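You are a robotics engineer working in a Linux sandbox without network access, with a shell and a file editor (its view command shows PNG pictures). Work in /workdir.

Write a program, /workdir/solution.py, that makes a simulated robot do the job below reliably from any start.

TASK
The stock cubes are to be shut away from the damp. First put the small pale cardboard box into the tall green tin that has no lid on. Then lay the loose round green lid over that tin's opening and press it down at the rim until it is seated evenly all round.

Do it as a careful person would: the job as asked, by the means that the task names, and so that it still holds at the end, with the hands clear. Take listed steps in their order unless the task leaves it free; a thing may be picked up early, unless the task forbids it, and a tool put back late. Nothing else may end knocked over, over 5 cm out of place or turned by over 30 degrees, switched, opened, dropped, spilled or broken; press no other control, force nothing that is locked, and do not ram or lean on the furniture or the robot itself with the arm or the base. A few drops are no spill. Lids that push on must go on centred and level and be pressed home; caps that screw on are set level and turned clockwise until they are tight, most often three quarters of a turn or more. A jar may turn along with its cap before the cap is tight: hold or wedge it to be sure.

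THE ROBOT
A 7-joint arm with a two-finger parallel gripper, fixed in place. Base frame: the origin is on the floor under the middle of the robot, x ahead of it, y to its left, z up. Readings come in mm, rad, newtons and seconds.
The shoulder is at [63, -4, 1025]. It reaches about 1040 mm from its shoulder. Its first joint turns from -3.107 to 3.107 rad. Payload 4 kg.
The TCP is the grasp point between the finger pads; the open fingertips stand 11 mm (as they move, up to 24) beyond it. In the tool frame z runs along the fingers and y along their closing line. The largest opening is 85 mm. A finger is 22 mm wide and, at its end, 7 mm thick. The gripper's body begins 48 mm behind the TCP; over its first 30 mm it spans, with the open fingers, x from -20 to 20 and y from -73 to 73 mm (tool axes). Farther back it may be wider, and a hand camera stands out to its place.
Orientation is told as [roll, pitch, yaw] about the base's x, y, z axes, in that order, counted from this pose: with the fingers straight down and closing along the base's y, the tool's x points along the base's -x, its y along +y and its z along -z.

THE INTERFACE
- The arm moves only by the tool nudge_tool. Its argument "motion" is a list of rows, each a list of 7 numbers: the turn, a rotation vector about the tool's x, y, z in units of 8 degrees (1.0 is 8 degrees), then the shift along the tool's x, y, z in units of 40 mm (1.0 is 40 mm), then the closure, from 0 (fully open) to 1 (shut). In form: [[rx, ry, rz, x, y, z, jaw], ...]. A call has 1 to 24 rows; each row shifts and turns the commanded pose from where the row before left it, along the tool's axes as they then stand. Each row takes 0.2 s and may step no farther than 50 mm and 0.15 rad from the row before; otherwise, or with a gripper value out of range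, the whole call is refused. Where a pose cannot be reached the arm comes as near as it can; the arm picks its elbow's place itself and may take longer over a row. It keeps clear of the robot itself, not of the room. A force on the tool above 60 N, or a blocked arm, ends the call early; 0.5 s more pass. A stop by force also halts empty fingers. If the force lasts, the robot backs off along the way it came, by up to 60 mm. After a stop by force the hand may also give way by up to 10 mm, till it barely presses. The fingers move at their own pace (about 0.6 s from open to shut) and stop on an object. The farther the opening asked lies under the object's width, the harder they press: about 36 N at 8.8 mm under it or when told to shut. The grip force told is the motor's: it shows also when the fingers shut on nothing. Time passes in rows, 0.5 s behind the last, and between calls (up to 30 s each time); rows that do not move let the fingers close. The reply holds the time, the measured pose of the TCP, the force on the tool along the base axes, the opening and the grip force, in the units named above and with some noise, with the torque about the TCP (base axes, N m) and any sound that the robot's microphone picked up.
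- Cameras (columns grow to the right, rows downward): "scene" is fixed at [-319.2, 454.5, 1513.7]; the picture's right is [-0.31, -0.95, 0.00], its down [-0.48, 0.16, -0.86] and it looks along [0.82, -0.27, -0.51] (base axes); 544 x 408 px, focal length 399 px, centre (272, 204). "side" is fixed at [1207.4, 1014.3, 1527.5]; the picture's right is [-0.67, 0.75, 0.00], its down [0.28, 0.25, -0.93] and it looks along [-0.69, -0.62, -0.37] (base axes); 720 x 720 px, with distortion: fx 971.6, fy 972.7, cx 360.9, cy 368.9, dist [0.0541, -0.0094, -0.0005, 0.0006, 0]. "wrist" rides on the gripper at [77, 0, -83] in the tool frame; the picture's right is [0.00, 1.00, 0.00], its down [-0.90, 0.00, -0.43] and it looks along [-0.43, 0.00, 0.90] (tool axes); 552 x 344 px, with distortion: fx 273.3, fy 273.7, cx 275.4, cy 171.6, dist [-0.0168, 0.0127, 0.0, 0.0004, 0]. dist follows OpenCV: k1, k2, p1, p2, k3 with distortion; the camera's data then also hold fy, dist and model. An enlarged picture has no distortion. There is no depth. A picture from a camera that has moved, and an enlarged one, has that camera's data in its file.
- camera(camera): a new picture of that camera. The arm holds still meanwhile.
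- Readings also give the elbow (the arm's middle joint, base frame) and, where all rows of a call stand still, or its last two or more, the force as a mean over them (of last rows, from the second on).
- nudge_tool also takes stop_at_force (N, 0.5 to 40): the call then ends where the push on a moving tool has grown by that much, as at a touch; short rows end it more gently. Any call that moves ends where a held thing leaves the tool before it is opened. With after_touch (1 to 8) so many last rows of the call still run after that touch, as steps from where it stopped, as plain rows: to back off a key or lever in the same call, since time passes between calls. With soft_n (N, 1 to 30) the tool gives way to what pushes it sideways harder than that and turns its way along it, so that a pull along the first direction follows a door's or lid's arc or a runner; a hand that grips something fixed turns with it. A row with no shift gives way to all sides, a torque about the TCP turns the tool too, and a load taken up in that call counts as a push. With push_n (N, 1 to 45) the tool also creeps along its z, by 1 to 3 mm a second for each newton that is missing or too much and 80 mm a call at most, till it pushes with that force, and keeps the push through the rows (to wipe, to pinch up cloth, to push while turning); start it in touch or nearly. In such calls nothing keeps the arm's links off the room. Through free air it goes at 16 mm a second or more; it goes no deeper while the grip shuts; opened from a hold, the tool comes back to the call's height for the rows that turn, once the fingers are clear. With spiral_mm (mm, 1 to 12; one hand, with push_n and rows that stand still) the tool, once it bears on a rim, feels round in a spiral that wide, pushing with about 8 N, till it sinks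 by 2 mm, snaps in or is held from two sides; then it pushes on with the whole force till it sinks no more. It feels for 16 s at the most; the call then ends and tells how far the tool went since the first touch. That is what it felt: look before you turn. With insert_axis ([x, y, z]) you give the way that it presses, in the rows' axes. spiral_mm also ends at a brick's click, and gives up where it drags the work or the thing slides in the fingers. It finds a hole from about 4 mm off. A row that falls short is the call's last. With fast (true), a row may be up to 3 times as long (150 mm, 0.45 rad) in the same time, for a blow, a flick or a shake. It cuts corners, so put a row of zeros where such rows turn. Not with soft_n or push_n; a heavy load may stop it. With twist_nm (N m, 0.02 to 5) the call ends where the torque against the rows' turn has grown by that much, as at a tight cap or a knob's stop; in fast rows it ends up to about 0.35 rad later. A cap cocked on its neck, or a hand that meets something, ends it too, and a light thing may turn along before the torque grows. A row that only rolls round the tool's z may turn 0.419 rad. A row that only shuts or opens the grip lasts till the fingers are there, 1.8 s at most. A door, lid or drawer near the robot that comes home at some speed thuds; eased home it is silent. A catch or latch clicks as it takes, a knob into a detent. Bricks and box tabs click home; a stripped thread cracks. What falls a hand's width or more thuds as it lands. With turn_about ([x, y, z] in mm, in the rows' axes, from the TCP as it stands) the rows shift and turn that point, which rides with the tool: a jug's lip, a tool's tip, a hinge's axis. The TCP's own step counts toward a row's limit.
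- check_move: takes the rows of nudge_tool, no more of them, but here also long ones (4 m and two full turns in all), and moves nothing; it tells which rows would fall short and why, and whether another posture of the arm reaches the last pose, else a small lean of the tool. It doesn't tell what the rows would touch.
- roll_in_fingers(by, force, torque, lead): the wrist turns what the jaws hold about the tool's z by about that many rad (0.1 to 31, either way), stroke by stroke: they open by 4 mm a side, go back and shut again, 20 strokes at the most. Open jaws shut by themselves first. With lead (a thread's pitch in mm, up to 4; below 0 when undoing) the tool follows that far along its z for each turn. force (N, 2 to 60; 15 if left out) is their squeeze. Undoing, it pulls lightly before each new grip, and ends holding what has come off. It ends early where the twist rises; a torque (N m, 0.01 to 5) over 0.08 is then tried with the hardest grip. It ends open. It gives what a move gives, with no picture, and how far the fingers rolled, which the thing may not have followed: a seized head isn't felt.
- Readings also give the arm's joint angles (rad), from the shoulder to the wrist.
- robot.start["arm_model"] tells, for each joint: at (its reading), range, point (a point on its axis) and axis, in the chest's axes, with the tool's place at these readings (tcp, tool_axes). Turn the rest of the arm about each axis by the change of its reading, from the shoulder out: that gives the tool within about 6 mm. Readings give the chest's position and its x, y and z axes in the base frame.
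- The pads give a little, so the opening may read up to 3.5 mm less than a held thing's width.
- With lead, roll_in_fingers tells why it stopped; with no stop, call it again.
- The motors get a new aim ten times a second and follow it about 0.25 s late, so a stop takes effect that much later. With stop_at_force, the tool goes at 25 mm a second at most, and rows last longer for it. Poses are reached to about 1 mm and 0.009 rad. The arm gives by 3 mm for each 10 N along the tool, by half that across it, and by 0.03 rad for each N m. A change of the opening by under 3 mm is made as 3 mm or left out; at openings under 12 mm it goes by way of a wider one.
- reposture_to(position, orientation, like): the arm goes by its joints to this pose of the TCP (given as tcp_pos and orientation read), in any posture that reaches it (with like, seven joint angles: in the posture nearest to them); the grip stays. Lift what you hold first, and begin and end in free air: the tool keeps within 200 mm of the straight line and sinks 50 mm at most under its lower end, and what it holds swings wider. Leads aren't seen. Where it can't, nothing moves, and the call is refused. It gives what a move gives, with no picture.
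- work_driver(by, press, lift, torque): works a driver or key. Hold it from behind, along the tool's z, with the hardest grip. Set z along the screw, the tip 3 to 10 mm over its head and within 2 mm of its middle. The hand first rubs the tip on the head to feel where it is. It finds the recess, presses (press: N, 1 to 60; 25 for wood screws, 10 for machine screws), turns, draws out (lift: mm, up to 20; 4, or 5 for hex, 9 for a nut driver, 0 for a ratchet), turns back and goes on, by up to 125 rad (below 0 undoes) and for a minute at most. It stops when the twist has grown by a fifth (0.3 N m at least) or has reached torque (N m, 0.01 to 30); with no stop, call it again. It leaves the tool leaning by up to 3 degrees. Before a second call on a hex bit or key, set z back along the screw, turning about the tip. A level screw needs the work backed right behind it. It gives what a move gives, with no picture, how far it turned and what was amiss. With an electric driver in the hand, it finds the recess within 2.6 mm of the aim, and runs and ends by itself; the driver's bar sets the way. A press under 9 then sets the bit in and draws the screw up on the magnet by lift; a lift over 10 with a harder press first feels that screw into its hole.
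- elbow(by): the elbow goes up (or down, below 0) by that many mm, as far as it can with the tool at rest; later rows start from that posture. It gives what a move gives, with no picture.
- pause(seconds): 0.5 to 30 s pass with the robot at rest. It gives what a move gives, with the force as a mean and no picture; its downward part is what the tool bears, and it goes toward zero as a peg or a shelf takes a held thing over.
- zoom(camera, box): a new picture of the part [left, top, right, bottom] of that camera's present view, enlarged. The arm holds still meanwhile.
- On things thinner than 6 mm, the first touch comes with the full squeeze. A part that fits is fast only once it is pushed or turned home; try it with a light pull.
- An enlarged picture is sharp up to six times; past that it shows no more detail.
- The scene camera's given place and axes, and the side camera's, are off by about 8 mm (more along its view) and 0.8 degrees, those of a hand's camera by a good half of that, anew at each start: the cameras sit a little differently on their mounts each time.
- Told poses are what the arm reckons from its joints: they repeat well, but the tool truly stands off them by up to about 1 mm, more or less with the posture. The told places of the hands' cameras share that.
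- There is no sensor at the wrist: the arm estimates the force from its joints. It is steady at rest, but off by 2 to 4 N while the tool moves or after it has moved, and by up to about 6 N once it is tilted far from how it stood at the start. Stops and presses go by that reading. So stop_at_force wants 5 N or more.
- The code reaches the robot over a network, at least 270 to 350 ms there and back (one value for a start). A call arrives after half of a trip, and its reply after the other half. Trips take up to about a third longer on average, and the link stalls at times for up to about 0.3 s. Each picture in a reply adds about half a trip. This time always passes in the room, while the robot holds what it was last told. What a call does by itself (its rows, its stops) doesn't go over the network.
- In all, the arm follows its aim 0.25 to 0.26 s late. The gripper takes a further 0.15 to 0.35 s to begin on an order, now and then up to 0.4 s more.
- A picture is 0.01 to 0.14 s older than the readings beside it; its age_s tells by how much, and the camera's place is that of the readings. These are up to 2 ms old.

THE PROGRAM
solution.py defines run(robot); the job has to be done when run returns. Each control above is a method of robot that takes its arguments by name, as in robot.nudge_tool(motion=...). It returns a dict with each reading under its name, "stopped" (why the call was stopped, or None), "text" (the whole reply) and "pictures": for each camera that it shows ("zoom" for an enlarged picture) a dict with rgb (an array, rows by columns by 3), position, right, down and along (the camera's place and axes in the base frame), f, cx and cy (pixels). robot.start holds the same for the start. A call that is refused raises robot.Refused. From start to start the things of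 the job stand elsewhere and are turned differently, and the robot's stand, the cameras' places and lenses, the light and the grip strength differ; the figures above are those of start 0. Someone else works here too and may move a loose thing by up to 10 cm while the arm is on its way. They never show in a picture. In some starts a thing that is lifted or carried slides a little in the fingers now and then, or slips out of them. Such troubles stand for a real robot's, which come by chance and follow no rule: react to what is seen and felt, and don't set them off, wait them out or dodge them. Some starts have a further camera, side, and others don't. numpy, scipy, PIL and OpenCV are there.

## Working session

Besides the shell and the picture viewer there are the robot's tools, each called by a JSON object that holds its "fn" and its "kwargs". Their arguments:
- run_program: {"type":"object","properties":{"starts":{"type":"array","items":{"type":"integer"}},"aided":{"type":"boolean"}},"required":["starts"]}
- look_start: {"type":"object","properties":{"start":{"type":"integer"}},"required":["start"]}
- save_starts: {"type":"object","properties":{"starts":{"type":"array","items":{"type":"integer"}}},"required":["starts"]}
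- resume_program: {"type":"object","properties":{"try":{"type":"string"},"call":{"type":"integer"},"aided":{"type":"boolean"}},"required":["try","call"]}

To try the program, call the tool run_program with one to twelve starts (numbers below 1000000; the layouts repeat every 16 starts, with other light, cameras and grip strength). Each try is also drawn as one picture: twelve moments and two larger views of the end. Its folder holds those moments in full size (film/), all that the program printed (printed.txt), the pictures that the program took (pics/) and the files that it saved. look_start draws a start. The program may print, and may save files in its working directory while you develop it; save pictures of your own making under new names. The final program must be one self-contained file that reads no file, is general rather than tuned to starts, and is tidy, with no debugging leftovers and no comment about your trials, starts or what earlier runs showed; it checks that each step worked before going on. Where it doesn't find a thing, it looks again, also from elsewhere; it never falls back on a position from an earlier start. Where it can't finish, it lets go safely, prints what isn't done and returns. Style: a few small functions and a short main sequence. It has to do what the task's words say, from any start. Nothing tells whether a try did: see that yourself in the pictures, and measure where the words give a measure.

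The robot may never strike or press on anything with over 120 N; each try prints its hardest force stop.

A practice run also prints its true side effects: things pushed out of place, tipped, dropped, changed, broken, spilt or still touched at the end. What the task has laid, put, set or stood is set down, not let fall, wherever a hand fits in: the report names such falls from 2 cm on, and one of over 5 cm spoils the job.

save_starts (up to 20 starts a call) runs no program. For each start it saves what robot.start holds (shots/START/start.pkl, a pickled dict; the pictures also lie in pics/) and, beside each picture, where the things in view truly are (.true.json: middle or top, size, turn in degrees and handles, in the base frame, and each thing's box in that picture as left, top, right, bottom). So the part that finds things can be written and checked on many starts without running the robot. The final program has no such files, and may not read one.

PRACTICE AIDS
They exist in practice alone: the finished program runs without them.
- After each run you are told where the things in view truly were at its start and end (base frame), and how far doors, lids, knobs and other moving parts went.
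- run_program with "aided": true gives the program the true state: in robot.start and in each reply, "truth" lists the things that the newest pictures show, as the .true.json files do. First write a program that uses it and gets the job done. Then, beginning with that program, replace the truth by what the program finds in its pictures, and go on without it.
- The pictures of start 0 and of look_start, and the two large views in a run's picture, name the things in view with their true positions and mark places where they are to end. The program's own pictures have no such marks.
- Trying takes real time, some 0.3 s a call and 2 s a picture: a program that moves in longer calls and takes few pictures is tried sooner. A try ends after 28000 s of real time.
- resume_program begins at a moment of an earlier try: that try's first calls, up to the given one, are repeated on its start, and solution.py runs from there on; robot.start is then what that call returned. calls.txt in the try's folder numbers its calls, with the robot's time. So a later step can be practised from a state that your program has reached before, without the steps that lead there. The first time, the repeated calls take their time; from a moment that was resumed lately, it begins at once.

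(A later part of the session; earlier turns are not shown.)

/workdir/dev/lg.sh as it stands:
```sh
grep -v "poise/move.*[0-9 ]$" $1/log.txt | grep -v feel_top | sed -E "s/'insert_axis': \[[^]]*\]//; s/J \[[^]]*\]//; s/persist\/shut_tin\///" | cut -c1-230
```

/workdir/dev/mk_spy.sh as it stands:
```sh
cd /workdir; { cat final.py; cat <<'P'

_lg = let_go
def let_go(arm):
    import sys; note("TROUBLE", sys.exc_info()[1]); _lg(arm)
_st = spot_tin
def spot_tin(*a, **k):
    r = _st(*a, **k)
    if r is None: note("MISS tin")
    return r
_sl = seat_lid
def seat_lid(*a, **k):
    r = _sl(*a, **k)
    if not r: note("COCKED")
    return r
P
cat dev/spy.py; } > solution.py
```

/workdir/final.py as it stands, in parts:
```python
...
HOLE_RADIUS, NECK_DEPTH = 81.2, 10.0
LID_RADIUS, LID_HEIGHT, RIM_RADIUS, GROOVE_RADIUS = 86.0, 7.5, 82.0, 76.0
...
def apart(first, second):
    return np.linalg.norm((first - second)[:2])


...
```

{"fn": "run_program", "kwargs": {"starts": [5160,5161,5162,4157,5158,5163], "aided": true}}

```text
start 5160: the program ran to its end; ended at 926 s after 460 calls; force stops 0; side effects: none; picture: runs/120_start5160/film.png
truly, at the start (base frame, mm): stock cube box middle [687.0, 169.0, 756.0], turned -117.0 degrees; stained cracker tin middle [507.0, 330.0, 894.0], turned -22.0 degrees
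truly, at the end (base frame, mm): stock cube box middle [687.0, 169.0, 756.0], turned -117.0 degrees; stained cracker tin middle [514.0, 347.0, 894.0], turned -21.0 degrees; stained tin lid middle [514.0, 347.0, 1068.0], turned 172.0 degrees
The box is in the tin, and the lid is seated all round.

start 5161: the program ran to its end; ended at 574 s after 247 calls; force stops 0; side effects: none; picture: runs/120_start5161/film.png
truly, at the start (base frame, mm): stock cube box middle [798.0, 116.0, 756.0], turned -28.0 degrees; stained cracker tin middle [566.0, 330.0, 895.0], turned -54.0 degrees
truly, at the end (base frame, mm): stock cube box middle [798.0, 116.0, 756.0], turned -28.0 degrees; stained cracker tin middle [555.0, 333.0, 894.0], turned -54.0 degrees; stained tin lid middle [581.0, 344.0, 1072.0], turned 75.0 degrees
The box is in the tin, and the lid is seated all round.

start 5162: the program ran to its end; ended at 661 s after 297 calls; force stops 0; side effects: none; picture: runs/120_start5162/film.png
truly, at the start (base frame, mm): stock cube box middle [710.0, 215.0, 758.0], turned -75.0 degrees; stained cracker tin middle [432.0, 276.0, 894.0], turned 46.0 degrees
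truly, at the end (base frame, mm): stock cube box middle [710.0, 215.0, 758.0], turned -75.0 degrees; stained cracker tin middle [447.0, 305.0, 894.0], turned 45.0 degrees; stained tin lid middle [445.0, 301.0, 1069.0], turned -97.0 degrees
The box is in the tin, and the lid is seated all round.

start 4157: the program ran to its end; ended at 652 s after 300 calls; force stops 0; side effects: none; picture: runs/120_start4157/film.png
truly, at the start (base frame, mm): stock cube box middle [587.0, 24.0, 756.0], turned -62.0 degrees; stained cracker tin middle [507.0, 244.0, 894.0], turned -54.0 degrees
truly, at the end (base frame, mm): stock cube box middle [587.0, 24.0, 756.0], turned -62.0 degrees; stained cracker tin middle [498.0, 242.0, 894.0], turned -53.0 degrees; stained tin lid middle [502.0, 246.0, 1069.0], turned 135.0 degrees
truly, parts that move: dial turns from 0 (shut) to 355 (open) degrees: 0 at the start, 0 to 0 on the way, 0 at the end
The box is in the tin, and the lid is seated all round.

start 5158: the program ran to its end; ended at 801 s after 374 calls; force stops 0; side effects: none; picture: runs/120_start5158/film.png
truly, at the start (base frame, mm): stock cube box middle [570.0, 115.0, 756.0], turned 32.0 degrees; stained cracker tin middle [426.0, 328.0, 894.0], turned 153.0 degrees
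truly, at the end (base frame, mm): stock cube box middle [570.0, 115.0, 756.0], turned 32.0 degrees; stained cracker tin middle [426.0, 331.0, 894.0], turned 154.0 degrees; stained tin lid middle [426.0, 331.0, 1068.0], turned 32.0 degrees
The box is in the tin, and the lid is seated all round.

start 5163: the program ran to its end; ended at 598 s after 270 calls; force stops 0; side effects: old tin/cap was dropped, not set down; picture: runs/120_start5163/film.png
truly, at the start (base frame, mm): stock cube box middle [716.0, 1.0, 756.0], turned -83.0 degrees; stained cracker tin middle [595.0, 293.0, 895.0], turned -60.0 degrees
truly, at the end (base frame, mm): stock cube box middle [716.0, 1.0, 756.0], turned -83.0 degrees; stained cracker tin middle [591.0, 287.0, 894.0], turned -62.0 degrees; stained tin lid middle [591.0, 287.0, 1068.0], turned 41.0 degrees
truly, parts that move: dial turns from 0 (shut) to 355 (open) degrees: 0 at the start, 0 to 0 on the way, 0 at the end
The box is in the tin, and the lid is seated all round.
```

```bash
cd /workdir; for d in runs/120_start*; do echo $d; grep "# RESULT" $d/log.txt | cut -c1-200; done
```

```text
runs/120_start4157
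   # RESULT trouble the load slipped out of the fingers
   # RESULT trouble the load slipped out of the fingers
   # RESULT off ([2.0, -10.0, 175.0], 8, [508.0, 244.0, 894.0])
   # RESULT off ([8.0, 3.0, 175.0], 6, [506.0, 243.0, 894.0])
   # RESULT off ([0.0, 0.0, 174.0], 0, [506.0, 243.0, 894.0])
   # RESULT [ 5.  -2.5] ([4.0, -1.0, 175.0], 3, [505.0, 241.0, 894.0]) ([4.0, -2.0, 175.0], 3, [500.0, 244.0, 894.0])
   # RESULT [-1.5  2.5] ([-1.0, 3.0, 175.0], 2, [502.0, 243.0, 894.0]) ([0.0, 0.0, 174.0], 0, [502.0, 243.0, 894.0])
   # RESULT trouble the load slipped out of the fingers
   # RESULT off ([4.0, 4.0, 175.0], 3, [498.0, 242.0, 894.0])
runs/120_start5158
   # RESULT trouble the load slipped out of the fingers
   # RESULT [-2.   3.5] ([-2.0, 3.0, 176.0], 1, [426.0, 328.0, 894.0]) ([0.0, 0.0, 174.0], 0, [426.0, 328.0, 894.0])
   # RESULT [ 1.5 -1.5] ([3.0, -2.0, 176.0], 2, [428.0, 329.0, 894.0]) ([0.0, 0.0, 174.0], 0, [428.0, 329.0, 894.0])
   # RESULT [3. 0.] ([3.0, -1.0, 176.0], 2, [428.0, 329.0, 894.0]) ([0.0, 0.0, 174.0], 0, [428.0, 329.0, 894.0])
   # RESULT trouble the load slipped out of the fingers
   # RESULT [-1.5  0.5] ([0.0, 0.0, 174.0], 0, [428.0, 330.0, 894.0]) ([0.0, 0.0, 174.0], 0, [428.0, 330.0, 894.0])
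   # RESULT trouble the load slipped out of the fingers
   # RESULT [-2.  4.] ([-1.0, 4.0, 176.0], 2, [428.0, 330.0, 894.0]) ([0.0, 0.0, 174.0], 0, [428.0, 330.0, 894.0])
   # RESULT off ([0.0, 0.0, 174.0], 0, [426.0, 331.0, 894.0])
runs/120_start5160
   # RESULT off ([5.0, -2.0, 175.0], 4, [507.0, 330.0, 894.0])
   # RESULT [-1.5  0.5] ([0.0, 0.0, 174.0], 0, [507.0, 330.0, 894.0]) ([0.0, 0.0, 174.0], 0, [507.0, 330.0, 894.0])
   # RESULT [-3.5 -2.5] ([-3.0, -3.0, 175.0], 2, [510.0, 337.0, 894.0]) ([0.0, 0.0, 174.0], 0, [510.0, 337.0, 894.0])
   # RESULT [-4.  -0.5] ([-2.0, -2.0, 176.0], 1, [505.0, 334.0, 894.0]) ([1.0, -1.0, 174.0], 0, [505.0, 334.0, 894.0])
   # RESULT [ 0.5 -5. ] ([2.0, -4.0, 175.0], 3, [501.0, 332.0, 894.0]) ([2.0, -5.0, 175.0], 3, [501.0, 338.0, 894.0])
   # RESULT off ([-1.0, 0.0, 174.0], 0, [509.0, 337.0, 894.0])
   # RESULT [-3.  2.] ([-2.0, 2.0, 176.0], 2, [504.0, 335.0, 894.0]) ([-1.0, 0.0, 174.0], 0, [504.0, 335.0, 894.0])
   # RESULT off ([0.0, 0.0, 174.0], 0, [506.0, 342.0, 894.0])
   # RESULT [2.  2.5] ([3.0, 2.0, 176.0], 2, [514.0, 347.0, 894.0]) ([0.0, 0.0, 174.0], 0, [514.0, 347.0, 894.0])
runs/120_start5161
   # RESULT off ([-1.0, -1.0, 175.0], 1, [566.0, 330.0, 895.0])
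   # RESULT trouble the load slipped out of the fingers
   # RESULT trouble the fingers did not come down astride the lid's rim
   # RESULT trouble the fingers did not come down astride the lid's rim
   # RESULT trouble the fingers did not come down astride the lid's rim
   # RESULT trouble the load slipped out of the fingers
   # RESULT [-4.5  2.5] ([-6.0, 2.0, 175.0], 3, [567.0, 332.0, 895.0]) ([-5.0, 2.0, 175.0], 3, [567.0, 332.0, 895.0])
   # RESULT [ 3.  -2.5] ([1.0, -3.0, 176.0], 2, [555.0, 338.0, 895.0]) ([-2.0, -1.0, 175.0], 1, [555.0, 338.0, 895.0])
   # RESULT trouble the load slipped out of the fingers
runs/120_start5162
   # RESULT trouble the load slipped out of the fingers
   # RESULT [4.  1.5] ([3.0, 2.0, 176.0], 2, [432.0, 276.0, 894.0]) ([0.0, 0.0, 174.0], 0, [432.0, 276.0, 894.0])
   # RESULT trouble the load slipped out of the fingers
   # RESULT off ([0.0, 0.0, 174.0], 0, [431.0, 277.0, 894.0])
   # RESULT trouble the load slipped out of the fingers
   # RESULT off ([0.0, 1.0, 174.0], 0, [434.0, 291.0, 894.0])
   # RESULT trouble the load slipped out of the fingers
   # RESULT [-4.  3.] ([-4.0, 3.0, 175.0], 3, [438.0, 296.0, 894.0]) ([-4.0, 2.0, 175.0], 3, [442.0, 294.0, 894.0])
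   # RESULT [-2. -5.] ([-2.0, -4.0, 175.0], 3, [445.0, 301.0, 894.0]) ([-2.0, -4.0, 175.0], 3, [447.0, 305.0, 894.0])
runs/120_start5163
   # RESULT trouble the load slipped out of the fingers
   # RESULT [ 1.5 -4. ] ([0.0, -4.0, 175.0], 2, [595.0, 293.0, 895.0]) ([-2.0, -1.0, 175.0], 1, [595.0, 293.0, 895.0])
   # RESULT off ([-2.0, -1.0, 175.0], 1, [593.0, 292.0, 895.0])
   # RESULT [3.  2.5] ([1.0, 2.0, 175.0], 2, [591.0, 289.0, 894.0]) ([-1.0, 0.0, 174.0], 0, [587.0, 285.0, 894.0])
   # RESULT off ([5.0, -3.0, 175.0], 4, [584.0, 284.0, 894.0])
   # RESULT trouble the load slipped out of the fingers
   # RESULT trouble the load slipped out of the fingers
   # RESULT trouble the load slipped out of the fingers
   # RESULT off ([0.0, 0.0, 174.0], 0, [591.0, 287.0, 894.0])
```

```bash
cd /workdir && sed -n '/^def poise/,/^def let_go/p' final.py
```

```text
def poise(arm, place, tin):
    """Hold the shut fingertips over a place, lying along the tin's neck; gives the TCP that puts them there."""
    yaw = min(bearing(place, tin.top) + np.array([-0.5, 0.5]) * np.pi, key=lambda yaw: abs(last_joint(place, yaw)))
    axes = leaned(place + 22 * UP, tool_axes(yaw), (0.0, 0.0, FINGERTIP))
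    tcp = place - FINGERTIP * axes[:, 2]
    arm.move(at_height(arm.tcp, max(arm.tcp[2], tcp[2] + 25)))
    arm.move(tcp + 25 * UP, axes)
    arm.move(tcp + 16 * UP, axes)
    return tcp


def feel_top(arm, tin):
    """Touch the tin's top at its four corners; gives the true place on it for a radius and a direction."""
    corners, heights = tin.yaw + np.pi / 4 + QUARTERS, []
    for corner in corners:
        if not arm.touch(poise(arm, tin.top + CORNER_RADIUS * heading(corner), tin) - 12 * UP):
            raise Trouble("the fingertips did not find the tin's top where it was seen")
        arm.push(6)
        heights.append(arm.tip_height)

    def on_top(radius, direction):
        slope = np.cos(direction - corners) @ heights / (2 * CORNER_RADIUS)
        return at_height(tin.top + radius * heading(direction), np.mean(heights) + radius * slope)

    return on_top


def rest_on(arm, home, tin):
    """Rest the fingertips lightly on the lid; gives how far it stands above its home there."""
    arm.follow([(poise(arm, home, tin) - 3.5 * UP, arm.axes)], 2)
    if arm.tip_height < home[2] - 2.3:
        arm.back_off()
        raise Trouble("the lid gives way under the fingertips")
    return arm.tip_height - home[2]


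def press(arm, home, *forces):
    """Press with those forces in turn and ease off; gives how far the lid then stands above its home there."""
    for force in (*forces, 5):
        arm.push(force)
    return arm.tip_height - home[2]


def shove(arm, on_top, direction, tin):
    """Push the lid inward by its edge, with the fingertips just clear of the tin's top."""
    tcp = poise(arm, on_top(LID_RADIUS + TIP_HALF_SIZE[1] + 11, direction) + 2 * UP, tin)
    arm.follow([(tcp, arm.axes), (tcp - 12 * heading(direction), arm.axes)], 1.5)
    arm.follow([(tcp - 8 * heading(direction) + 25 * UP, arm.axes)], 5)


def press_in(arm, on_top, direction, tin):
    """Press the lid where it stands highest, once it no longer rides on the neck, till it is down all round."""
    def floor(direction):
        return on_top(PRESS_RADIUS, direction) + HOME_FLOOR * UP

    for _ in range(3):
        proud = rest_on(arm, floor(direction), tin)
        if proud > RIDING:
            shove(arm, on_top, direction, tin)
            proud = rest_on(arm, floor(direction), tin)
        if proud <= RIDING:
            press(arm, floor(direction), 20, 45)
        arm.back_off()
        heights = np.array([rest_on(arm, floor(quarter), tin) for quarter in QUARTERS])
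        arm.back_off()
        if heights.max() < SEATED:
            return True
        direction = np.angle(heights @ np.exp(1j * QUARTERS))
    return False


def seat_lid(arm, lid, tin):
    """Press the lid in just inside its rim, then down all round the rim; False if it will not go in."""
    arm.grip(0)
    on_top = feel_top(arm, tin)
    if not press_in(arm, on_top, bearing(lid.top, tin.top), tin):
        return False
    for quarter in QUARTERS:
        rim = on_top(RIM_RADIUS, quarter) + HOME_RIM * UP
        proud = rest_on(arm, rim, tin)
        give = proud - press(arm, rim, 20, 33)
        arm.back_off()
        if max(proud, give) > SEATED:
            raise Exhausted("the lid's rim does not lie firmly at its full depth all round")
    arm.rise()
    return True


def shut_tin(arm, tin):
    """Lay the lid on and seat it; if it misses the neck or will not go in, lay it anew."""
    for _ in range(5):
        lid = lid_on(arm, tin)
        if lid is not None and apart(lid.top, tin.top) < 6:
            if seat_lid(arm, lid, tin):
                return
            lid = lid_on(arm, tin)
        lid = lid or search(arm, spot_lid, tin, 1)
        if lid is None:
            raise Exhausted("the lid is nowhere to be seen")
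        take_lid(arm, lid, tin)
        bring_over(arm, tin)
        put_on(arm, tin)
    raise Exhausted("the lid would not come to lie in the tin's neck")


# ---------------------------------------------------------------- the job

def let_go(arm):
```

```bash
cd /workdir && sh dev/lg.sh runs/120_start5163 | grep -v "seat_lid\|shove" | cut -c1-210 | tail -95; cat runs/120_start5163/printed.txt
```

```text
181 389.7 take_lid nudge {'motion': 21} [549.7, 210.7, 1153.5] [0.0, -0.004, -0.469] F [-0.5, 1.4, 0.6] gap 6.8 34.3   
182 391.1 take_lid/move nudge {'motion': 3} [549.6, 211.4, 1222.9] [0.096, -0.084, -0.475] F [-0.5, 0.9, -0.9] gap 6.8 35.0   
183 392.3 bring_over/move nudge {'motion': 2} [545.9, 208.9, 1224.1] [0.098, -0.084, -0.475] F [-0.8, 0.9, -0.2] gap 6.8 35.2   
184 394.4 put_on/locate/aim/travel/move nudge {'motion': 6} [545.2, 252.9, 1224.8] [0.154, 0.002, -1.066] F [-0.7, 0.9, 0.0] gap 6.8 34.3   
185 put_on/locate/look camera {'camera': 'wrist'}  [('box', [716.0, 1.0, 756.0], -83.0, 0), ('tin', [584.0, 284.0, 894.0], -61.0, 0), ('lid', [615.0, 298.0, 1206.0], -166.0, 4)]
186 put_on/look camera {'camera': 'wrist'}  [('box', [716.0, 1.0, 756.0], -83.0, 0), ('tin', [584.0, 284.0, 894.0], -61.0, 0), ('lid', [615.0, 298.0, 1206.0], -166.0, 4)]
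187 397.4 put_on/move nudge {'motion': 5} [517.1, 238.0, 1128.7] [0.137, -0.004, -1.073] F [-0.5, 0.9, 1.2] gap 6.8 34.8   
188 398.4 put_on/move nudge {'motion': 1} [517.9, 238.1, 1106.3] [0.131, -0.009, -1.082] F [-1.6, 0.9, 2.4] gap 6.8 35.2   
189 402.0 put_on/touch nudge {'motion': 14, 'stop_at_force': 6} [518.2, 237.9, 1093.1] [0.129, -0.01, -1.082] F [-1.5, 1.5, 2.5] gap 6.8 35.1  stopped in row 14: the force on the tool changed by as much as was 
190 404.2 put_on/release/grip nudge {'motion': 5} [518.3, 238.0, 1093.6] [0.129, -0.01, -1.082] F [-0.5, 1.7, 4.7] gap 18.6 0.1   
191 405.3 put_on/move nudge {'motion': 1} [518.4, 237.8, 1121.5] [0.129, -0.01, -1.082] F [0.4, 1.0, 0.3] gap 18.6 0.0   
192 408.0 lid_on/look_down/grip nudge {'motion': 5} [518.4, 237.8, 1122.5] [0.126, -0.004, -1.082] F [-0.2, 0.5, 0.0] gap 85.1 0.0   
193 409.2 lid_on/look_down/aim/travel/rise/move nudge {'motion': 2} [518.8, 238.4, 1167.7] [0.127, -0.004, -1.082] F [-0.7, 1.8, 0.7] gap 85.1 0.1   
194 410.8 lid_on/look_down/aim/travel/move nudge {'motion': 3} [556.8, 260.5, 1235.3] [0.197, -0.007, -1.075] F [-0.9, 1.6, 1.0] gap 85.1 0.0   
195 lid_on/look_down/look camera {'camera': 'wrist'}  [('box', [716.0, 1.0, 756.0], -83.0, 0), ('tin', [584.0, 284.0, 894.0], -61.0, 0), ('lid', [589.0, 281.0, 1069.0], -167.0, 4)]
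196 rel/look camera {'camera': 'scene'}  [('box', [716.0, 1.0, 756.0], -83.0, 0), ('tin', [584.0, 284.0, 894.0], -61.0, 0), ('lid', [589.0, 281.0, 1069.0], -167.0, 4)]
   # RESULT off ([5.0, -3.0, 175.0], 4, [584.0, 284.0, 894.0])
197 413.8 lid_on/look_down/grip nudge {'motion': 5} [556.7, 261.0, 1235.0] [0.197, -0.007, -1.075] F [-0.9, 1.8, 0.8] gap 85.1 0.0   
198 414.9 lid_on/look_down/aim/travel/move nudge {'motion': 1} [556.7, 260.9, 1234.9] [0.199, 0.005, -1.067] F [-1.4, 1.5, 0.6] gap 85.1 0.1   
199 lid_on/look_down/look camera {'camera': 'wrist'}  [('box', [716.0, 1.0, 756.0], -83.0, 0), ('tin', [584.0, 284.0, 894.0], -61.0, 0), ('lid', [589.0, 281.0, 1069.0], -167.0, 4)]
200 421.4 take_lid/hover/travel/move nudge {'motion': 24} [626.6, 256.5, 1200.1] [-0.232, 0.159, 2.588] F [0.9, 1.1, 0.6] gap 85.1 0.0   
201 424.9 take_lid/hover/travel/move nudge {'motion': 13} [664.8, 250.3, 1182.0] [-0.237, -0.22, 1.225] F [-1.1, 1.4, 2.1] gap 85.1 0.0   
202 426.0 take_lid/hover/travel/move elbow {'by': 100} [664.4, 250.8, 1182.5] [-0.239, -0.218, 1.227] F [-0.6, 1.7, 1.4] gap 85.1 0.1   ['out of reach, approached as far as the arm can: row 1']
203 429.0 take_lid/pinch/grip nudge {'motion': 5} [664.4, 250.7, 1182.5] [-0.239, -0.218, 1.227] F [-0.6, 1.7, 1.5] gap 28.5 0.0   
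204 430.3 take_lid/pinch/move nudge {'motion': 2} [665.5, 250.9, 1113.2] [-0.133, -0.126, 1.213] F [0.2, 0.6, 2.3] gap 28.5 0.1   
205 431.5 take_lid/pinch/move elbow {'by': 100} [665.5, 251.1, 1112.7] [-0.131, -0.124, 1.213] F [0.2, 0.7, 2.0] gap 28.5 0.0   ['out of reach, approached as far as the arm can: row 1']
206 435.2 take_lid/pinch/touch nudge {'motion': 14, 'stop_at_force': 6} [665.1, 250.5, 1095.6] [-0.133, -0.125, 1.215] F [0.5, 0.6, 5.1] gap 28.5 0.1   
207 437.5 take_lid/pinch/take/grip nudge {'motion': 5} [663.7, 250.9, 1095.6] [-0.131, -0.129, 1.211] F [-0.5, 0.9, 6.5] gap 9.9 35.5   
208 440.2 take_lid/pinch/grip nudge {'motion': 5} [663.4, 250.9, 1096.5] [-0.129, -0.127, 1.211] F [-0.4, 0.4, 2.1] gap 28.1 0.0   
209 441.8 take_lid/pinch/move nudge {'motion': 3} [671.9, 271.4, 1109.0] [-0.171, -0.133, 1.485] F [0.3, 1.3, 2.2] gap 28.1 0.1   
210 442.9 take_lid/pinch/move elbow {'by': 100} [671.9, 271.4, 1108.7] [-0.171, -0.133, 1.484] F [0.4, 1.4, 1.9] gap 28.1 0.2   ['out of reach, approached as far as the arm can: row 1']
211 444.1 take_lid/pinch/move nudge {'motion': 1} [669.7, 272.3, 1112.0] [-0.173, -0.133, 1.475] F [0.4, 1.1, 1.3] gap 28.1 0.1   
212 445.3 take_lid/pinch/move elbow {'by': 100} [669.8, 272.2, 1111.6] [-0.171, -0.133, 1.475] F [0.4, 1.1, 1.2] gap 28.1 0.1   ['out of reach, approached as far as the arm can: row 1']
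213 448.7 take_lid/pinch/touch nudge {'motion': 13, 'stop_at_force': 6} [669.8, 271.7, 1096.0] [-0.173, -0.133, 1.475] F [-0.5, 1.3, 4.7] gap 27.7 0.1   
214 451.0 take_lid/pinch/take/grip nudge {'motion': 5} [668.6, 271.6, 1095.4] [-0.169, -0.133, 1.484] F [-3.1, 1.3, 3.9] gap 8.0 34.7   
215 457.9 take_lid nudge {'motion': 21} [668.9, 271.3, 1152.3] [-0.184, -0.136, 1.475] F [-0.6, 1.5, 1.3] gap 7.2 34.4   
216 459.4 take_lid/move nudge {'motion': 3} [671.3, 271.6, 1224.3] [-0.366, -0.241, 1.508] F [0.0, 1.4, 0.1] gap 7.2 34.3   
217 461.9 take_lid/move elbow {'by': 100} [671.3, 271.5, 1224.6] [-0.37, -0.241, 1.508] F [-0.9, 2.2, 1.1] gap 7.2 34.5   ['out of reach, approached as far as the arm can: row 1']
218 463.6 bring_over/move nudge {'motion': 4} [668.4, 275.7, 1224.5] [-0.391, -0.221, 1.513] F [-0.9, 2.7, 1.6] gap 7.2 33.9   
219 464.7 bring_over/move elbow {'by': 100} [668.4, 275.5, 1224.8] [-0.391, -0.222, 1.511] F [-0.8, 2.7, 1.6] gap 7.2 34.5   ['out of reach, approached as far as the arm can: row 1']
220 469.6 put_on/locate/aim/travel/move nudge {'motion': 24} [561.0, 363.9, 1226.1] [0.019, 0.337, -2.615] F [-0.9, 1.9, 2.8] gap 0.0 28.3  stopped in row 21: the held thing left the tool; the commanded pose is
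   # RESULT trouble the load slipped out of the fingers
221 471.8 let_go/release/grip nudge {'motion': 5} [560.8, 363.8, 1226.6] [0.019, 0.335, -2.614] F [-1.3, 1.6, 1.6] gap 12.2 0.1   
222 474.4 lid_on/look_down/grip nudge {'motion': 5} [560.8, 363.7, 1226.6] [0.019, 0.335, -2.614] F [-1.3, 1.6, 1.6] gap 85.1 0.1   
223 478.3 lid_on/look_down/aim/travel/move nudge {'motion': 15} [557.1, 261.8, 1233.9] [0.204, 0.005, -1.07] F [-0.6, 1.3, 1.9] gap 85.1 0.0   
224 lid_on/look_down/look camera {'camera': 'wrist'}  [('box', [716.0, 1.0, 756.0], -83.0, 0), ('tin', [591.0, 287.0, 894.0], -62.0, 0), ('lid', [630.0, 307.0, 1072.0], -53.0, 0)]
225 484.7 take_lid/hover/travel/move nudge {'motion': 24} [631.1, 254.6, 1204.4] [-0.245, 0.166, 2.567] F [-1.2, 2.5, 1.2] gap 85.1 0.0   
226 488.9 take_lid/hover/travel/move nudge {'motion': 17} [684.7, 245.5, 1182.5] [-0.138, -0.338, 0.749] F [-0.2, 2.5, 1.2] gap 85.1 0.1   
227 490.5 take_lid/hover/travel/move elbow {'by': 100} [684.7, 245.4, 1182.5] [-0.139, -0.34, 0.75] F [-0.3, 2.2, 0.9] gap 85.1 0.1   ['out of reach, approached as far as the arm can: row 1']
228 492.9 take_lid/pinch/grip nudge {'motion': 5} [684.7, 245.4, 1182.6] [-0.139, -0.34, 0.75] F [-0.2, 2.2, 0.9] gap 28.5 0.1   
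229 494.2 take_lid/pinch/move nudge {'motion': 2} [684.4, 246.0, 1112.4] [-0.078, -0.222, 0.74] F [-1.9, 1.7, 1.5] gap 28.5 0.1   
230 497.8 take_lid/pinch/touch nudge {'motion': 14, 'stop_at_force': 6} [685.2, 245.8, 1095.6] [-0.082, -0.22, 0.742] F [-0.6, 1.1, 6.0] gap 28.5 0.0   
231 500.1 take_lid/pinch/take/grip nudge {'motion': 5} [684.8, 246.3, 1095.7] [-0.079, -0.223, 0.74] F [-1.1, 1.1, 6.6] gap 7.6 34.5   
232 506.2 take_lid nudge {'motion': 21} [683.7, 245.5, 1151.3] [-0.082, -0.222, 0.741] F [-0.4, 1.4, 1.7] gap 7.2 34.8   
233 508.0 take_lid/move nudge {'motion': 3} [684.8, 246.6, 1223.9] [-0.166, -0.419, 0.771] F [0.5, 2.4, 2.0] gap 0.0 25.3  stopped in row 3: the held thing left the tool; the commanded pose is  
   # RESULT trouble the load slipped out of the fingers
234 510.2 let_go/release/grip nudge {'motion': 5} [684.7, 246.7, 1223.9] [-0.166, -0.419, 0.771] F [0.5, 2.5, 2.0] gap 12.2 0.0   
235 512.9 lid_on/look_down/grip nudge {'motion': 5} [684.7, 246.7, 1224.0] [-0.166, -0.419, 0.771] F [0.5, 2.6, 2.0] gap 85.1 0.1   
236 518.6 lid_on/look_down/aim/travel/move nudge {'motion': 24} [612.6, 258.7, 1230.1] [-0.07, 0.307, -2.939] F [-0.2, 2.0, 2.1] gap 85.1 0.0   
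237 522.8 lid_on/look_down/aim/travel/move nudge {'motion': 17} [561.7, 262.3, 1233.8] [0.222, -0.004, -1.075] F [-0.2, 2.5, 0.9] gap 85.1 0.1   
238 lid_on/look_down/look camera {'camera': 'wrist'}  [('box', [716.0, 1.0, 756.0], -83.0, 0), ('tin', [591.0, 287.0, 894.0], -62.0, 0), ('lid', [645.0, 322.0, 1072.0], -64.0, 0)]
239 527.9 take_lid/hover/travel/move nudge {'motion': 17} [622.7, 400.8, 1182.6] [-0.15, 0.392, -2.884] F [-0.9, 0.8, 1.5] gap 85.1 0.0   
240 530.4 take_lid/pinch/grip nudge {'motion': 5} [622.8, 400.5, 1182.6] [-0.148, 0.392, -2.882] F [-1.2, 0.7, 1.3] gap 28.5 0.1   
241 531.6 take_lid/pinch/move nudge {'motion': 2} [622.7, 399.3, 1112.9] [-0.094, 0.272, -2.866] F [0.0, 1.7, 1.4] gap 28.5 0.0   
242 535.2 take_lid/pinch/touch nudge {'motion': 14, 'stop_at_force': 6} [622.2, 400.4, 1095.8] [-0.092, 0.268, -2.864] F [0.2, 2.0, 4.9] gap 28.5 0.1   
243 537.5 take_lid/pinch/take/grip nudge {'motion': 5} [622.5, 398.9, 1096.1] [-0.089, 0.272, -2.864] F [-0.3, -0.1, 6.2] gap 7.6 35.0   
244 542.1 take_lid nudge {'motion': 21} [623.5, 399.8, 1146.6] [-0.092, 0.269, -2.864] F [-1.9, 2.3, 0.6] gap 0.0 24.2  stopped in row 20: the held thing left the tool; the commanded pose is 
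   # RESULT trouble the load slipped out of the fingers
245 544.7 let_go/release/grip nudge {'motion': 5} [623.8, 399.6, 1146.5] [-0.092, 0.269, -2.864] F [-1.9, 1.9, 0.4] gap 12.2 0.2   
246 546.1 let_go/rise/move nudge {'motion': 1} [623.8, 399.9, 1167.8] [-0.133, 0.37, -2.876] F [-0.7, 2.8, 0.9] gap 12.2 0.1   
247 548.8 lid_on/look_down/grip nudge {'motion': 5} [623.5, 399.5, 1168.0] [-0.133, 0.372, -2.876] F [-0.2, 1.9, 2.0] gap 85.1 0.0   
248 553.2 lid_on/look_down/aim/travel/move nudge {'motion': 17} [561.5, 263.6, 1234.9] [0.211, -0.002, -1.079] F [-0.8, 2.5, 1.2] gap 85.1 0.1   
249 lid_on/look_down/look camera {'camera': 'wrist'}  [('box', [716.0, 1.0, 756.0], -83.0, 0), ('tin', [591.0, 287.0, 894.0], -62.0, 0), ('lid', [650.0, 335.0, 1072.0], -57.0, 0)]
250 557.8 take_lid/hover/travel/move nudge {'motion': 15} [616.8, 410.3, 1181.9] [-0.099, 0.407, -2.745] F [-1.2, 2.1, 3.0] gap 85.1 0.0   
251 560.4 take_lid/pinch/grip nudge {'motion': 5} [616.9, 410.3, 1181.8] [-0.1, 0.408, -2.744] F [-1.5, 2.1, 3.0] gap 28.1 0.0   
252 561.7 take_lid/pinch/move nudge {'motion': 2} [617.0, 410.4, 1112.8] [-0.058, 0.286, -2.73] F [-0.5, 2.0, 3.1] gap 28.1 0.1   
253 565.4 take_lid/pinch/touch nudge {'motion': 14, 'stop_at_force': 6} [617.0, 409.9, 1095.5] [-0.058, 0.29, -2.73] F [-1.6, 1.8, 6.2] gap 28.1 0.3   
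254 567.6 take_lid/pinch/take/grip nudge {'motion': 5} [617.2, 409.5, 1095.8] [-0.061, 0.288, -2.728] F [-1.1, 1.7, 6.7] gap 7.6 34.9   
255 572.9 take_lid nudge {'motion': 21} [616.1, 410.5, 1150.8] [-0.064, 0.287, -2.731] F [-0.1, 1.1, 1.7] gap 7.2 34.8   
256 574.6 take_lid/move nudge {'motion': 3} [617.4, 411.5, 1223.8] [-0.112, 0.487, -2.751] F [-0.3, 0.9, 1.0] gap 7.2 35.0   
257 576.4 bring_over/move nudge {'motion': 5} [555.8, 364.5, 1223.5] [-0.073, 0.314, -2.736] F [0.1, 0.1, 1.8] gap 7.2 34.6   
258 580.4 put_on/locate/aim/travel/move nudge {'motion': 16} [551.2, 254.8, 1225.9] [0.161, 0.0, -1.074] F [-1.6, 0.9, 1.3] gap 7.2 34.4   
259 put_on/locate/look camera {'camera': 'wrist'}  [('box', [716.0, 1.0, 756.0], -83.0, 0), ('tin', [591.0, 287.0, 894.0], -62.0, 0), ('lid', [625.0, 293.0, 1204.0], 41.0, 16)]
260 put_on/look camera {'camera': 'wrist'}  [('box', [716.0, 1.0, 756.0], -83.0, 0), ('tin', [591.0, 287.0, 894.0], -62.0, 0), ('lid', [625.0, 293.0, 1204.0], 41.0, 16)]
261 583.5 put_on/move nudge {'motion': 5} [511.6, 248.1, 1127.9] [0.288, 0.012, -1.07] F [-0.7, 1.3, 0.5] gap 7.2 34.6   
262 584.6 put_on/move nudge {'motion': 1} [511.6, 248.7, 1105.9] [0.29, 0.003, -1.079] F [-0.7, 1.3, 0.8] gap 7.2 33.9   
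263 587.8 put_on/touch nudge {'motion': 14, 'stop_at_force': 6} [512.4, 248.7, 1093.3] [0.293, 0.01, -1.084] F [0.4, 1.5, 3.0] gap 7.2 34.9  stopped in row 12: the force on the tool changed by as much as was as
264 590.1 put_on/release/grip nudge {'motion': 5} [512.4, 248.9, 1094.7] [0.288, 0.005, -1.073] F [0.2, 2.1, 4.7] gap 18.6 0.1   
265 591.1 put_on/move nudge {'motion': 1} [511.4, 248.7, 1123.1] [0.288, 0.005, -1.075] F [-1.0, 3.0, 2.0] gap 18.6 0.0   
266 594.0 lid_on/look_down/grip nudge {'motion': 5} [511.4, 248.5, 1123.2] [0.288, 0.005, -1.075] F [-1.4, 2.7, 2.2] gap 85.1 0.0   
267 595.2 lid_on/look_down/aim/travel/rise/move nudge {'motion': 2} [511.2, 248.3, 1167.9] [0.286, 0.005, -1.075] F [-0.5, 0.9, 1.3] gap 85.1 0.0   
268 596.9 lid_on/look_down/aim/travel/move nudge {'motion': 3} [563.3, 262.9, 1235.0] [0.215, 0.002, -1.074] F [-1.1, 0.0, 1.2] gap 85.1 0.1   
269 lid_on/look_down/look camera {'camera': 'wrist'}  [('box', [716.0, 1.0, 756.0], -83.0, 0), ('tin', [591.0, 287.0, 894.0], -62.0, 0), ('lid', [591.0, 287.0, 1068.0], 41.0, 0)]
270 rel/look camera {'camera': 'scene'}  [('box', [716.0, 1.0, 756.0], -83.0, 0), ('tin', [591.0, 287.0, 894.0], -62.0, 0), ('lid', [591.0, 287.0, 1068.0], 41.0, 0)]
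   # RESULT off ([0.0, 0.0, 174.0], 0, [591.0, 287.0, 894.0])
The box is in the tin, and the lid is seated all round.
```

```bash
cd /workdir && python3 - <<'E'
s=open('final.py').read()
s=s.replace("apart(lid.top, tin.top) < 6:","apart(lid.top, tin.top) < LID_RADIUS - HOLE_RADIUS:")
open('final.py','w').write(s)
E
grep -n "LID_RADIUS - HOLE_RADIUS" final.py; awk 'length>120' final.py; sh dev/mk_spy.sh; python3 -c "import ast;ast.parse(open('solution.py').read())"
```

```text
863:        if lid is not None and apart(lid.top, tin.top) < LID_RADIUS - HOLE_RADIUS:
```

{"fn": "run_program", "kwargs": {"starts": [5160,4149,4153,4157,5164,5165,5166,5167,5168,5169,5170,5171], "aided": true}}

```text
start 5160: the program ran to its end; ended at 316 s after 153 calls; force stops 1, the hardest at 60 N; side effects: none; picture: runs/121_start5160/film.png
truly, at the start (base frame, mm): stock cube box middle [687.0, 169.0, 756.0], turned -117.0 degrees; stained cracker tin middle [507.0, 330.0, 894.0], turned -22.0 degrees
truly, at the end (base frame, mm): stock cube box middle [464.0, 356.0, 760.0], turned 140.0 degrees; stained cracker tin middle [507.0, 330.0, 894.0], turned -22.0 degrees; stained tin lid middle [508.0, 331.0, 1066.0], turned -128.0 degrees
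truly, parts that move: dial turns from 0 (shut) to 355 (open) degrees: 0 at the start, 0 to 0 on the way, 0 at the end
The box is in the tin, and the lid is seated all round.

start 4149: the program ran to its end; ended at 308 s after 148 calls; force stops 1, the hardest at 60 N; side effects: none; picture: runs/121_start4149/film.png
truly, at the start (base frame, mm): stock cube box middle [583.0, 63.0, 756.0], turned -57.0 degrees; stained cracker tin middle [467.0, 281.0, 894.0], turned -56.0 degrees
truly, at the end (base frame, mm): stock cube box middle [464.0, 283.0, 760.0], turned -36.0 degrees; stained cracker tin middle [468.0, 281.0, 894.0], turned -56.0 degrees; stained tin lid middle [468.0, 281.0, 1066.0], turned -131.0 degrees
truly, parts that move: dial turns from 0 (shut) to 355 (open) degrees: 0 at the start, 0 to 0 on the way, 0 at the end
The box is in the tin, and the lid is seated all round.

start 4153: the program ran to its end; ended at 369 s after 166 calls; force stops 0; side effects: none; picture: runs/121_start4153/film.png
truly, at the start (base frame, mm): stock cube box middle [798.0, 116.0, 756.0], turned -28.0 degrees; stained cracker tin middle [566.0, 330.0, 895.0], turned -54.0 degrees
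truly, at the end (base frame, mm): stock cube box middle [586.0, 316.0, 761.0], turned 148.0 degrees; stained cracker tin middle [567.0, 329.0, 895.0], turned -54.0 degrees; stained tin lid middle [566.0, 328.0, 1068.0], turned -132.0 degrees
truly, parts that move: dial turns from 0 (shut) to 355 (open) degrees: 0 at the start, 0 to 0 on the way, 0 at the end; kitchen scale tare button slides from 0 (shut) to 2 (open) mm: -0 at the start, -0 to -0 on the way, -0 at the end
The box is in the tin, and the lid is seated all round.

start 4157: the program ran to its end; ended at 367 s after 157 calls; force stops 0; side effects: stock cube box on the floor; picture: runs/121_start4157/film.png
truly, at the start (base frame, mm): stock cube box middle [587.0, 24.0, 756.0], turned -62.0 degrees; stained cracker tin middle [507.0, 244.0, 894.0], turned -54.0 degrees
truly, at the end (base frame, mm): stock cube box middle [534.0, -60.0, 12.0], turned -26.0 degrees; stained cracker tin middle [507.0, 244.0, 894.0], turned -54.0 degrees
truly, parts that move: dial turns from 0 (shut) to 355 (open) degrees: 0 at the start, 0 to 0 on the way, 0 at the end
Not done: put the box into the tin, seat the lid on the tin (the box is nowhere to be seen).

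start 5164: the program ran to its end; ended at 309 s after 151 calls; force stops 0; side effects: none; picture: runs/121_start5164/film.png
truly, at the start (base frame, mm): stock cube box middle [631.0, 129.0, 756.0], turned 152.0 degrees; stained cracker tin middle [462.0, 310.0, 894.0], turned 86.0 degrees
truly, at the end (base frame, mm): stock cube box middle [458.0, 313.0, 760.0], turned 149.0 degrees; stained cracker tin middle [462.0, 311.0, 894.0], turned 86.0 degrees; stained tin lid middle [462.0, 310.0, 1066.0], turned -127.0 degrees
truly, parts that move: dial turns from 0 (shut) to 355 (open) degrees: 0 at the start, 0 to 0 on the way, 0 at the end
The box is in the tin, and the lid is seated all round.

start 5165: the program ran to its end; ended at 448 s after 220 calls; force stops 0; side effects: none; picture: runs/121_start5165/film.png
truly, at the start (base frame, mm): stock cube box middle [587.0, 24.0, 756.0], turned -62.0 degrees; stained cracker tin middle [507.0, 244.0, 894.0], turned -54.0 degrees
truly, at the end (base frame, mm): stock cube box middle [504.0, 246.0, 760.0], turned -37.0 degrees; stained cracker tin middle [507.0, 244.0, 894.0], turned -54.0 degrees; stained tin lid middle [507.0, 244.0, 1066.0], turned -134.0 degrees
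truly, parts that move: dial turns from 0 (shut) to 355 (open) degrees: 0 at the start, 0 to 0 on the way, 0 at the end
The box is in the tin, and the lid is seated all round.

start 5166: the program ran to its end; ended at 326 s after 150 calls; force stops 0; side effects: none; picture: runs/121_start5166/film.png
truly, at the start (base frame, mm): stock cube box middle [760.0, 213.0, 756.0], turned -159.0 degrees; stained cracker tin middle [418.0, 346.0, 894.0], turned 83.0 degrees
truly, at the end (base frame, mm): stock cube box middle [398.0, 352.0, 760.0], turned 163.0 degrees; stained cracker tin middle [418.0, 346.0, 894.0], turned 83.0 degrees; stained tin lid middle [418.0, 346.0, 1066.0], turned -122.0 degrees
truly, parts that move: dial turns from 0 (shut) to 355 (open) degrees: 0 at the start, 0 to 0 on the way, 0 at the end
The box is in the tin, and the lid is seated all round.

start 5167: the program ran to its end; ended at 314 s after 145 calls; force stops 0; side effects: none; picture: runs/121_start5167/film.png
truly, at the start (base frame, mm): stock cube box middle [637.0, 173.0, 756.0], turned 145.0 degrees; stained cracker tin middle [465.0, 342.0, 894.0], turned -31.0 degrees
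truly, at the end (base frame, mm): stock cube box middle [462.0, 345.0, 760.0], turned 158.0 degrees; stained cracker tin middle [465.0, 342.0, 894.0], turned -31.0 degrees; stained tin lid middle [465.0, 343.0, 1066.0], turned -125.0 degrees
truly, parts that move: dial turns from 0 (shut) to 355 (open) degrees: 0 at the start, 0 to 0 on the way, 0 at the end
The box is in the tin, and the lid is seated all round.

start 5168: the program ran to its end; ended at 327 s after 153 calls; force stops 0; side effects: none; picture: runs/121_start5168/film.png
truly, at the start (base frame, mm): stock cube box middle [550.0, 127.0, 756.0], turned -119.0 degrees; stained cracker tin middle [482.0, 329.0, 895.0], turned -65.0 degrees
truly, at the end (base frame, mm): stock cube box middle [478.0, 330.0, 761.0], turned -27.0 degrees; stained cracker tin middle [482.0, 329.0, 895.0], turned -65.0 degrees; stained tin lid middle [480.0, 329.0, 1068.0], turned -127.0 degrees
truly, parts that move: dial turns from 0 (shut) to 355 (open) degrees: 0 at the start, 0 to 0 on the way, 0 at the end
The box is in the tin, and the lid is seated all round.

start 5169: the program ran to its end; ended at 411 s after 186 calls; force stops 0; side effects: none; picture: runs/121_start5169/film.png
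truly, at the start (base frame, mm): stock cube box middle [660.0, 154.0, 756.0], turned -156.0 degrees; stained cracker tin middle [458.0, 307.0, 894.0], turned -17.0 degrees
truly, at the end (base frame, mm): stock cube box middle [468.0, 299.0, 760.0], turned 153.0 degrees; stained cracker tin middle [458.0, 307.0, 894.0], turned -17.0 degrees; stained tin lid middle [459.0, 307.0, 1066.0], turned -127.0 degrees
truly, parts that move: dial turns from 0 (shut) to 355 (open) degrees: 0 at the start, 0 to 0 on the way, 0 at the end
The box is in the tin, and the lid is seated all round.

start 5170: the program ran to its end; ended at 309 s after 148 calls; force stops 0; side effects: none; picture: runs/121_start5170/film.png
truly, at the start (base frame, mm): stock cube box middle [576.0, 213.0, 756.0], turned -34.0 degrees; stained cracker tin middle [453.0, 382.0, 894.0], turned 135.0 degrees
truly, at the end (base frame, mm): stock cube box middle [448.0, 382.0, 760.0], turned -16.0 degrees; stained cracker tin middle [453.0, 382.0, 894.0], turned 135.0 degrees; stained tin lid middle [453.0, 382.0, 1066.0], turned -121.0 degrees
truly, parts that move: dial turns from 0 (shut) to 355 (open) degrees: 0 at the start, 0 to 0 on the way, 0 at the end
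The box is in the tin, and the lid is seated all round.

start 5171: the program ran to its end; ended at 317 s after 146 calls; force stops 0; side effects: none; picture: runs/121_start5171/film.png
truly, at the start (base frame, mm): stock cube box middle [598.0, 64.0, 756.0], turned 178.0 degrees; stained cracker tin middle [453.0, 247.0, 894.0], turned 165.0 degrees
truly, at the end (base frame, mm): stock cube box middle [478.0, 232.0, 760.0], turned 147.0 degrees; stained cracker tin middle [453.0, 247.0, 894.0], turned 165.0 degrees; stained tin lid middle [454.0, 247.0, 1066.0], turned -133.0 degrees
truly, parts that move: dial turns from 0 (shut) to 355 (open) degrees: 0 at the start, 0 to 0 on the way, 0 at the end
The box is in the tin, and the lid is seated all round.
```

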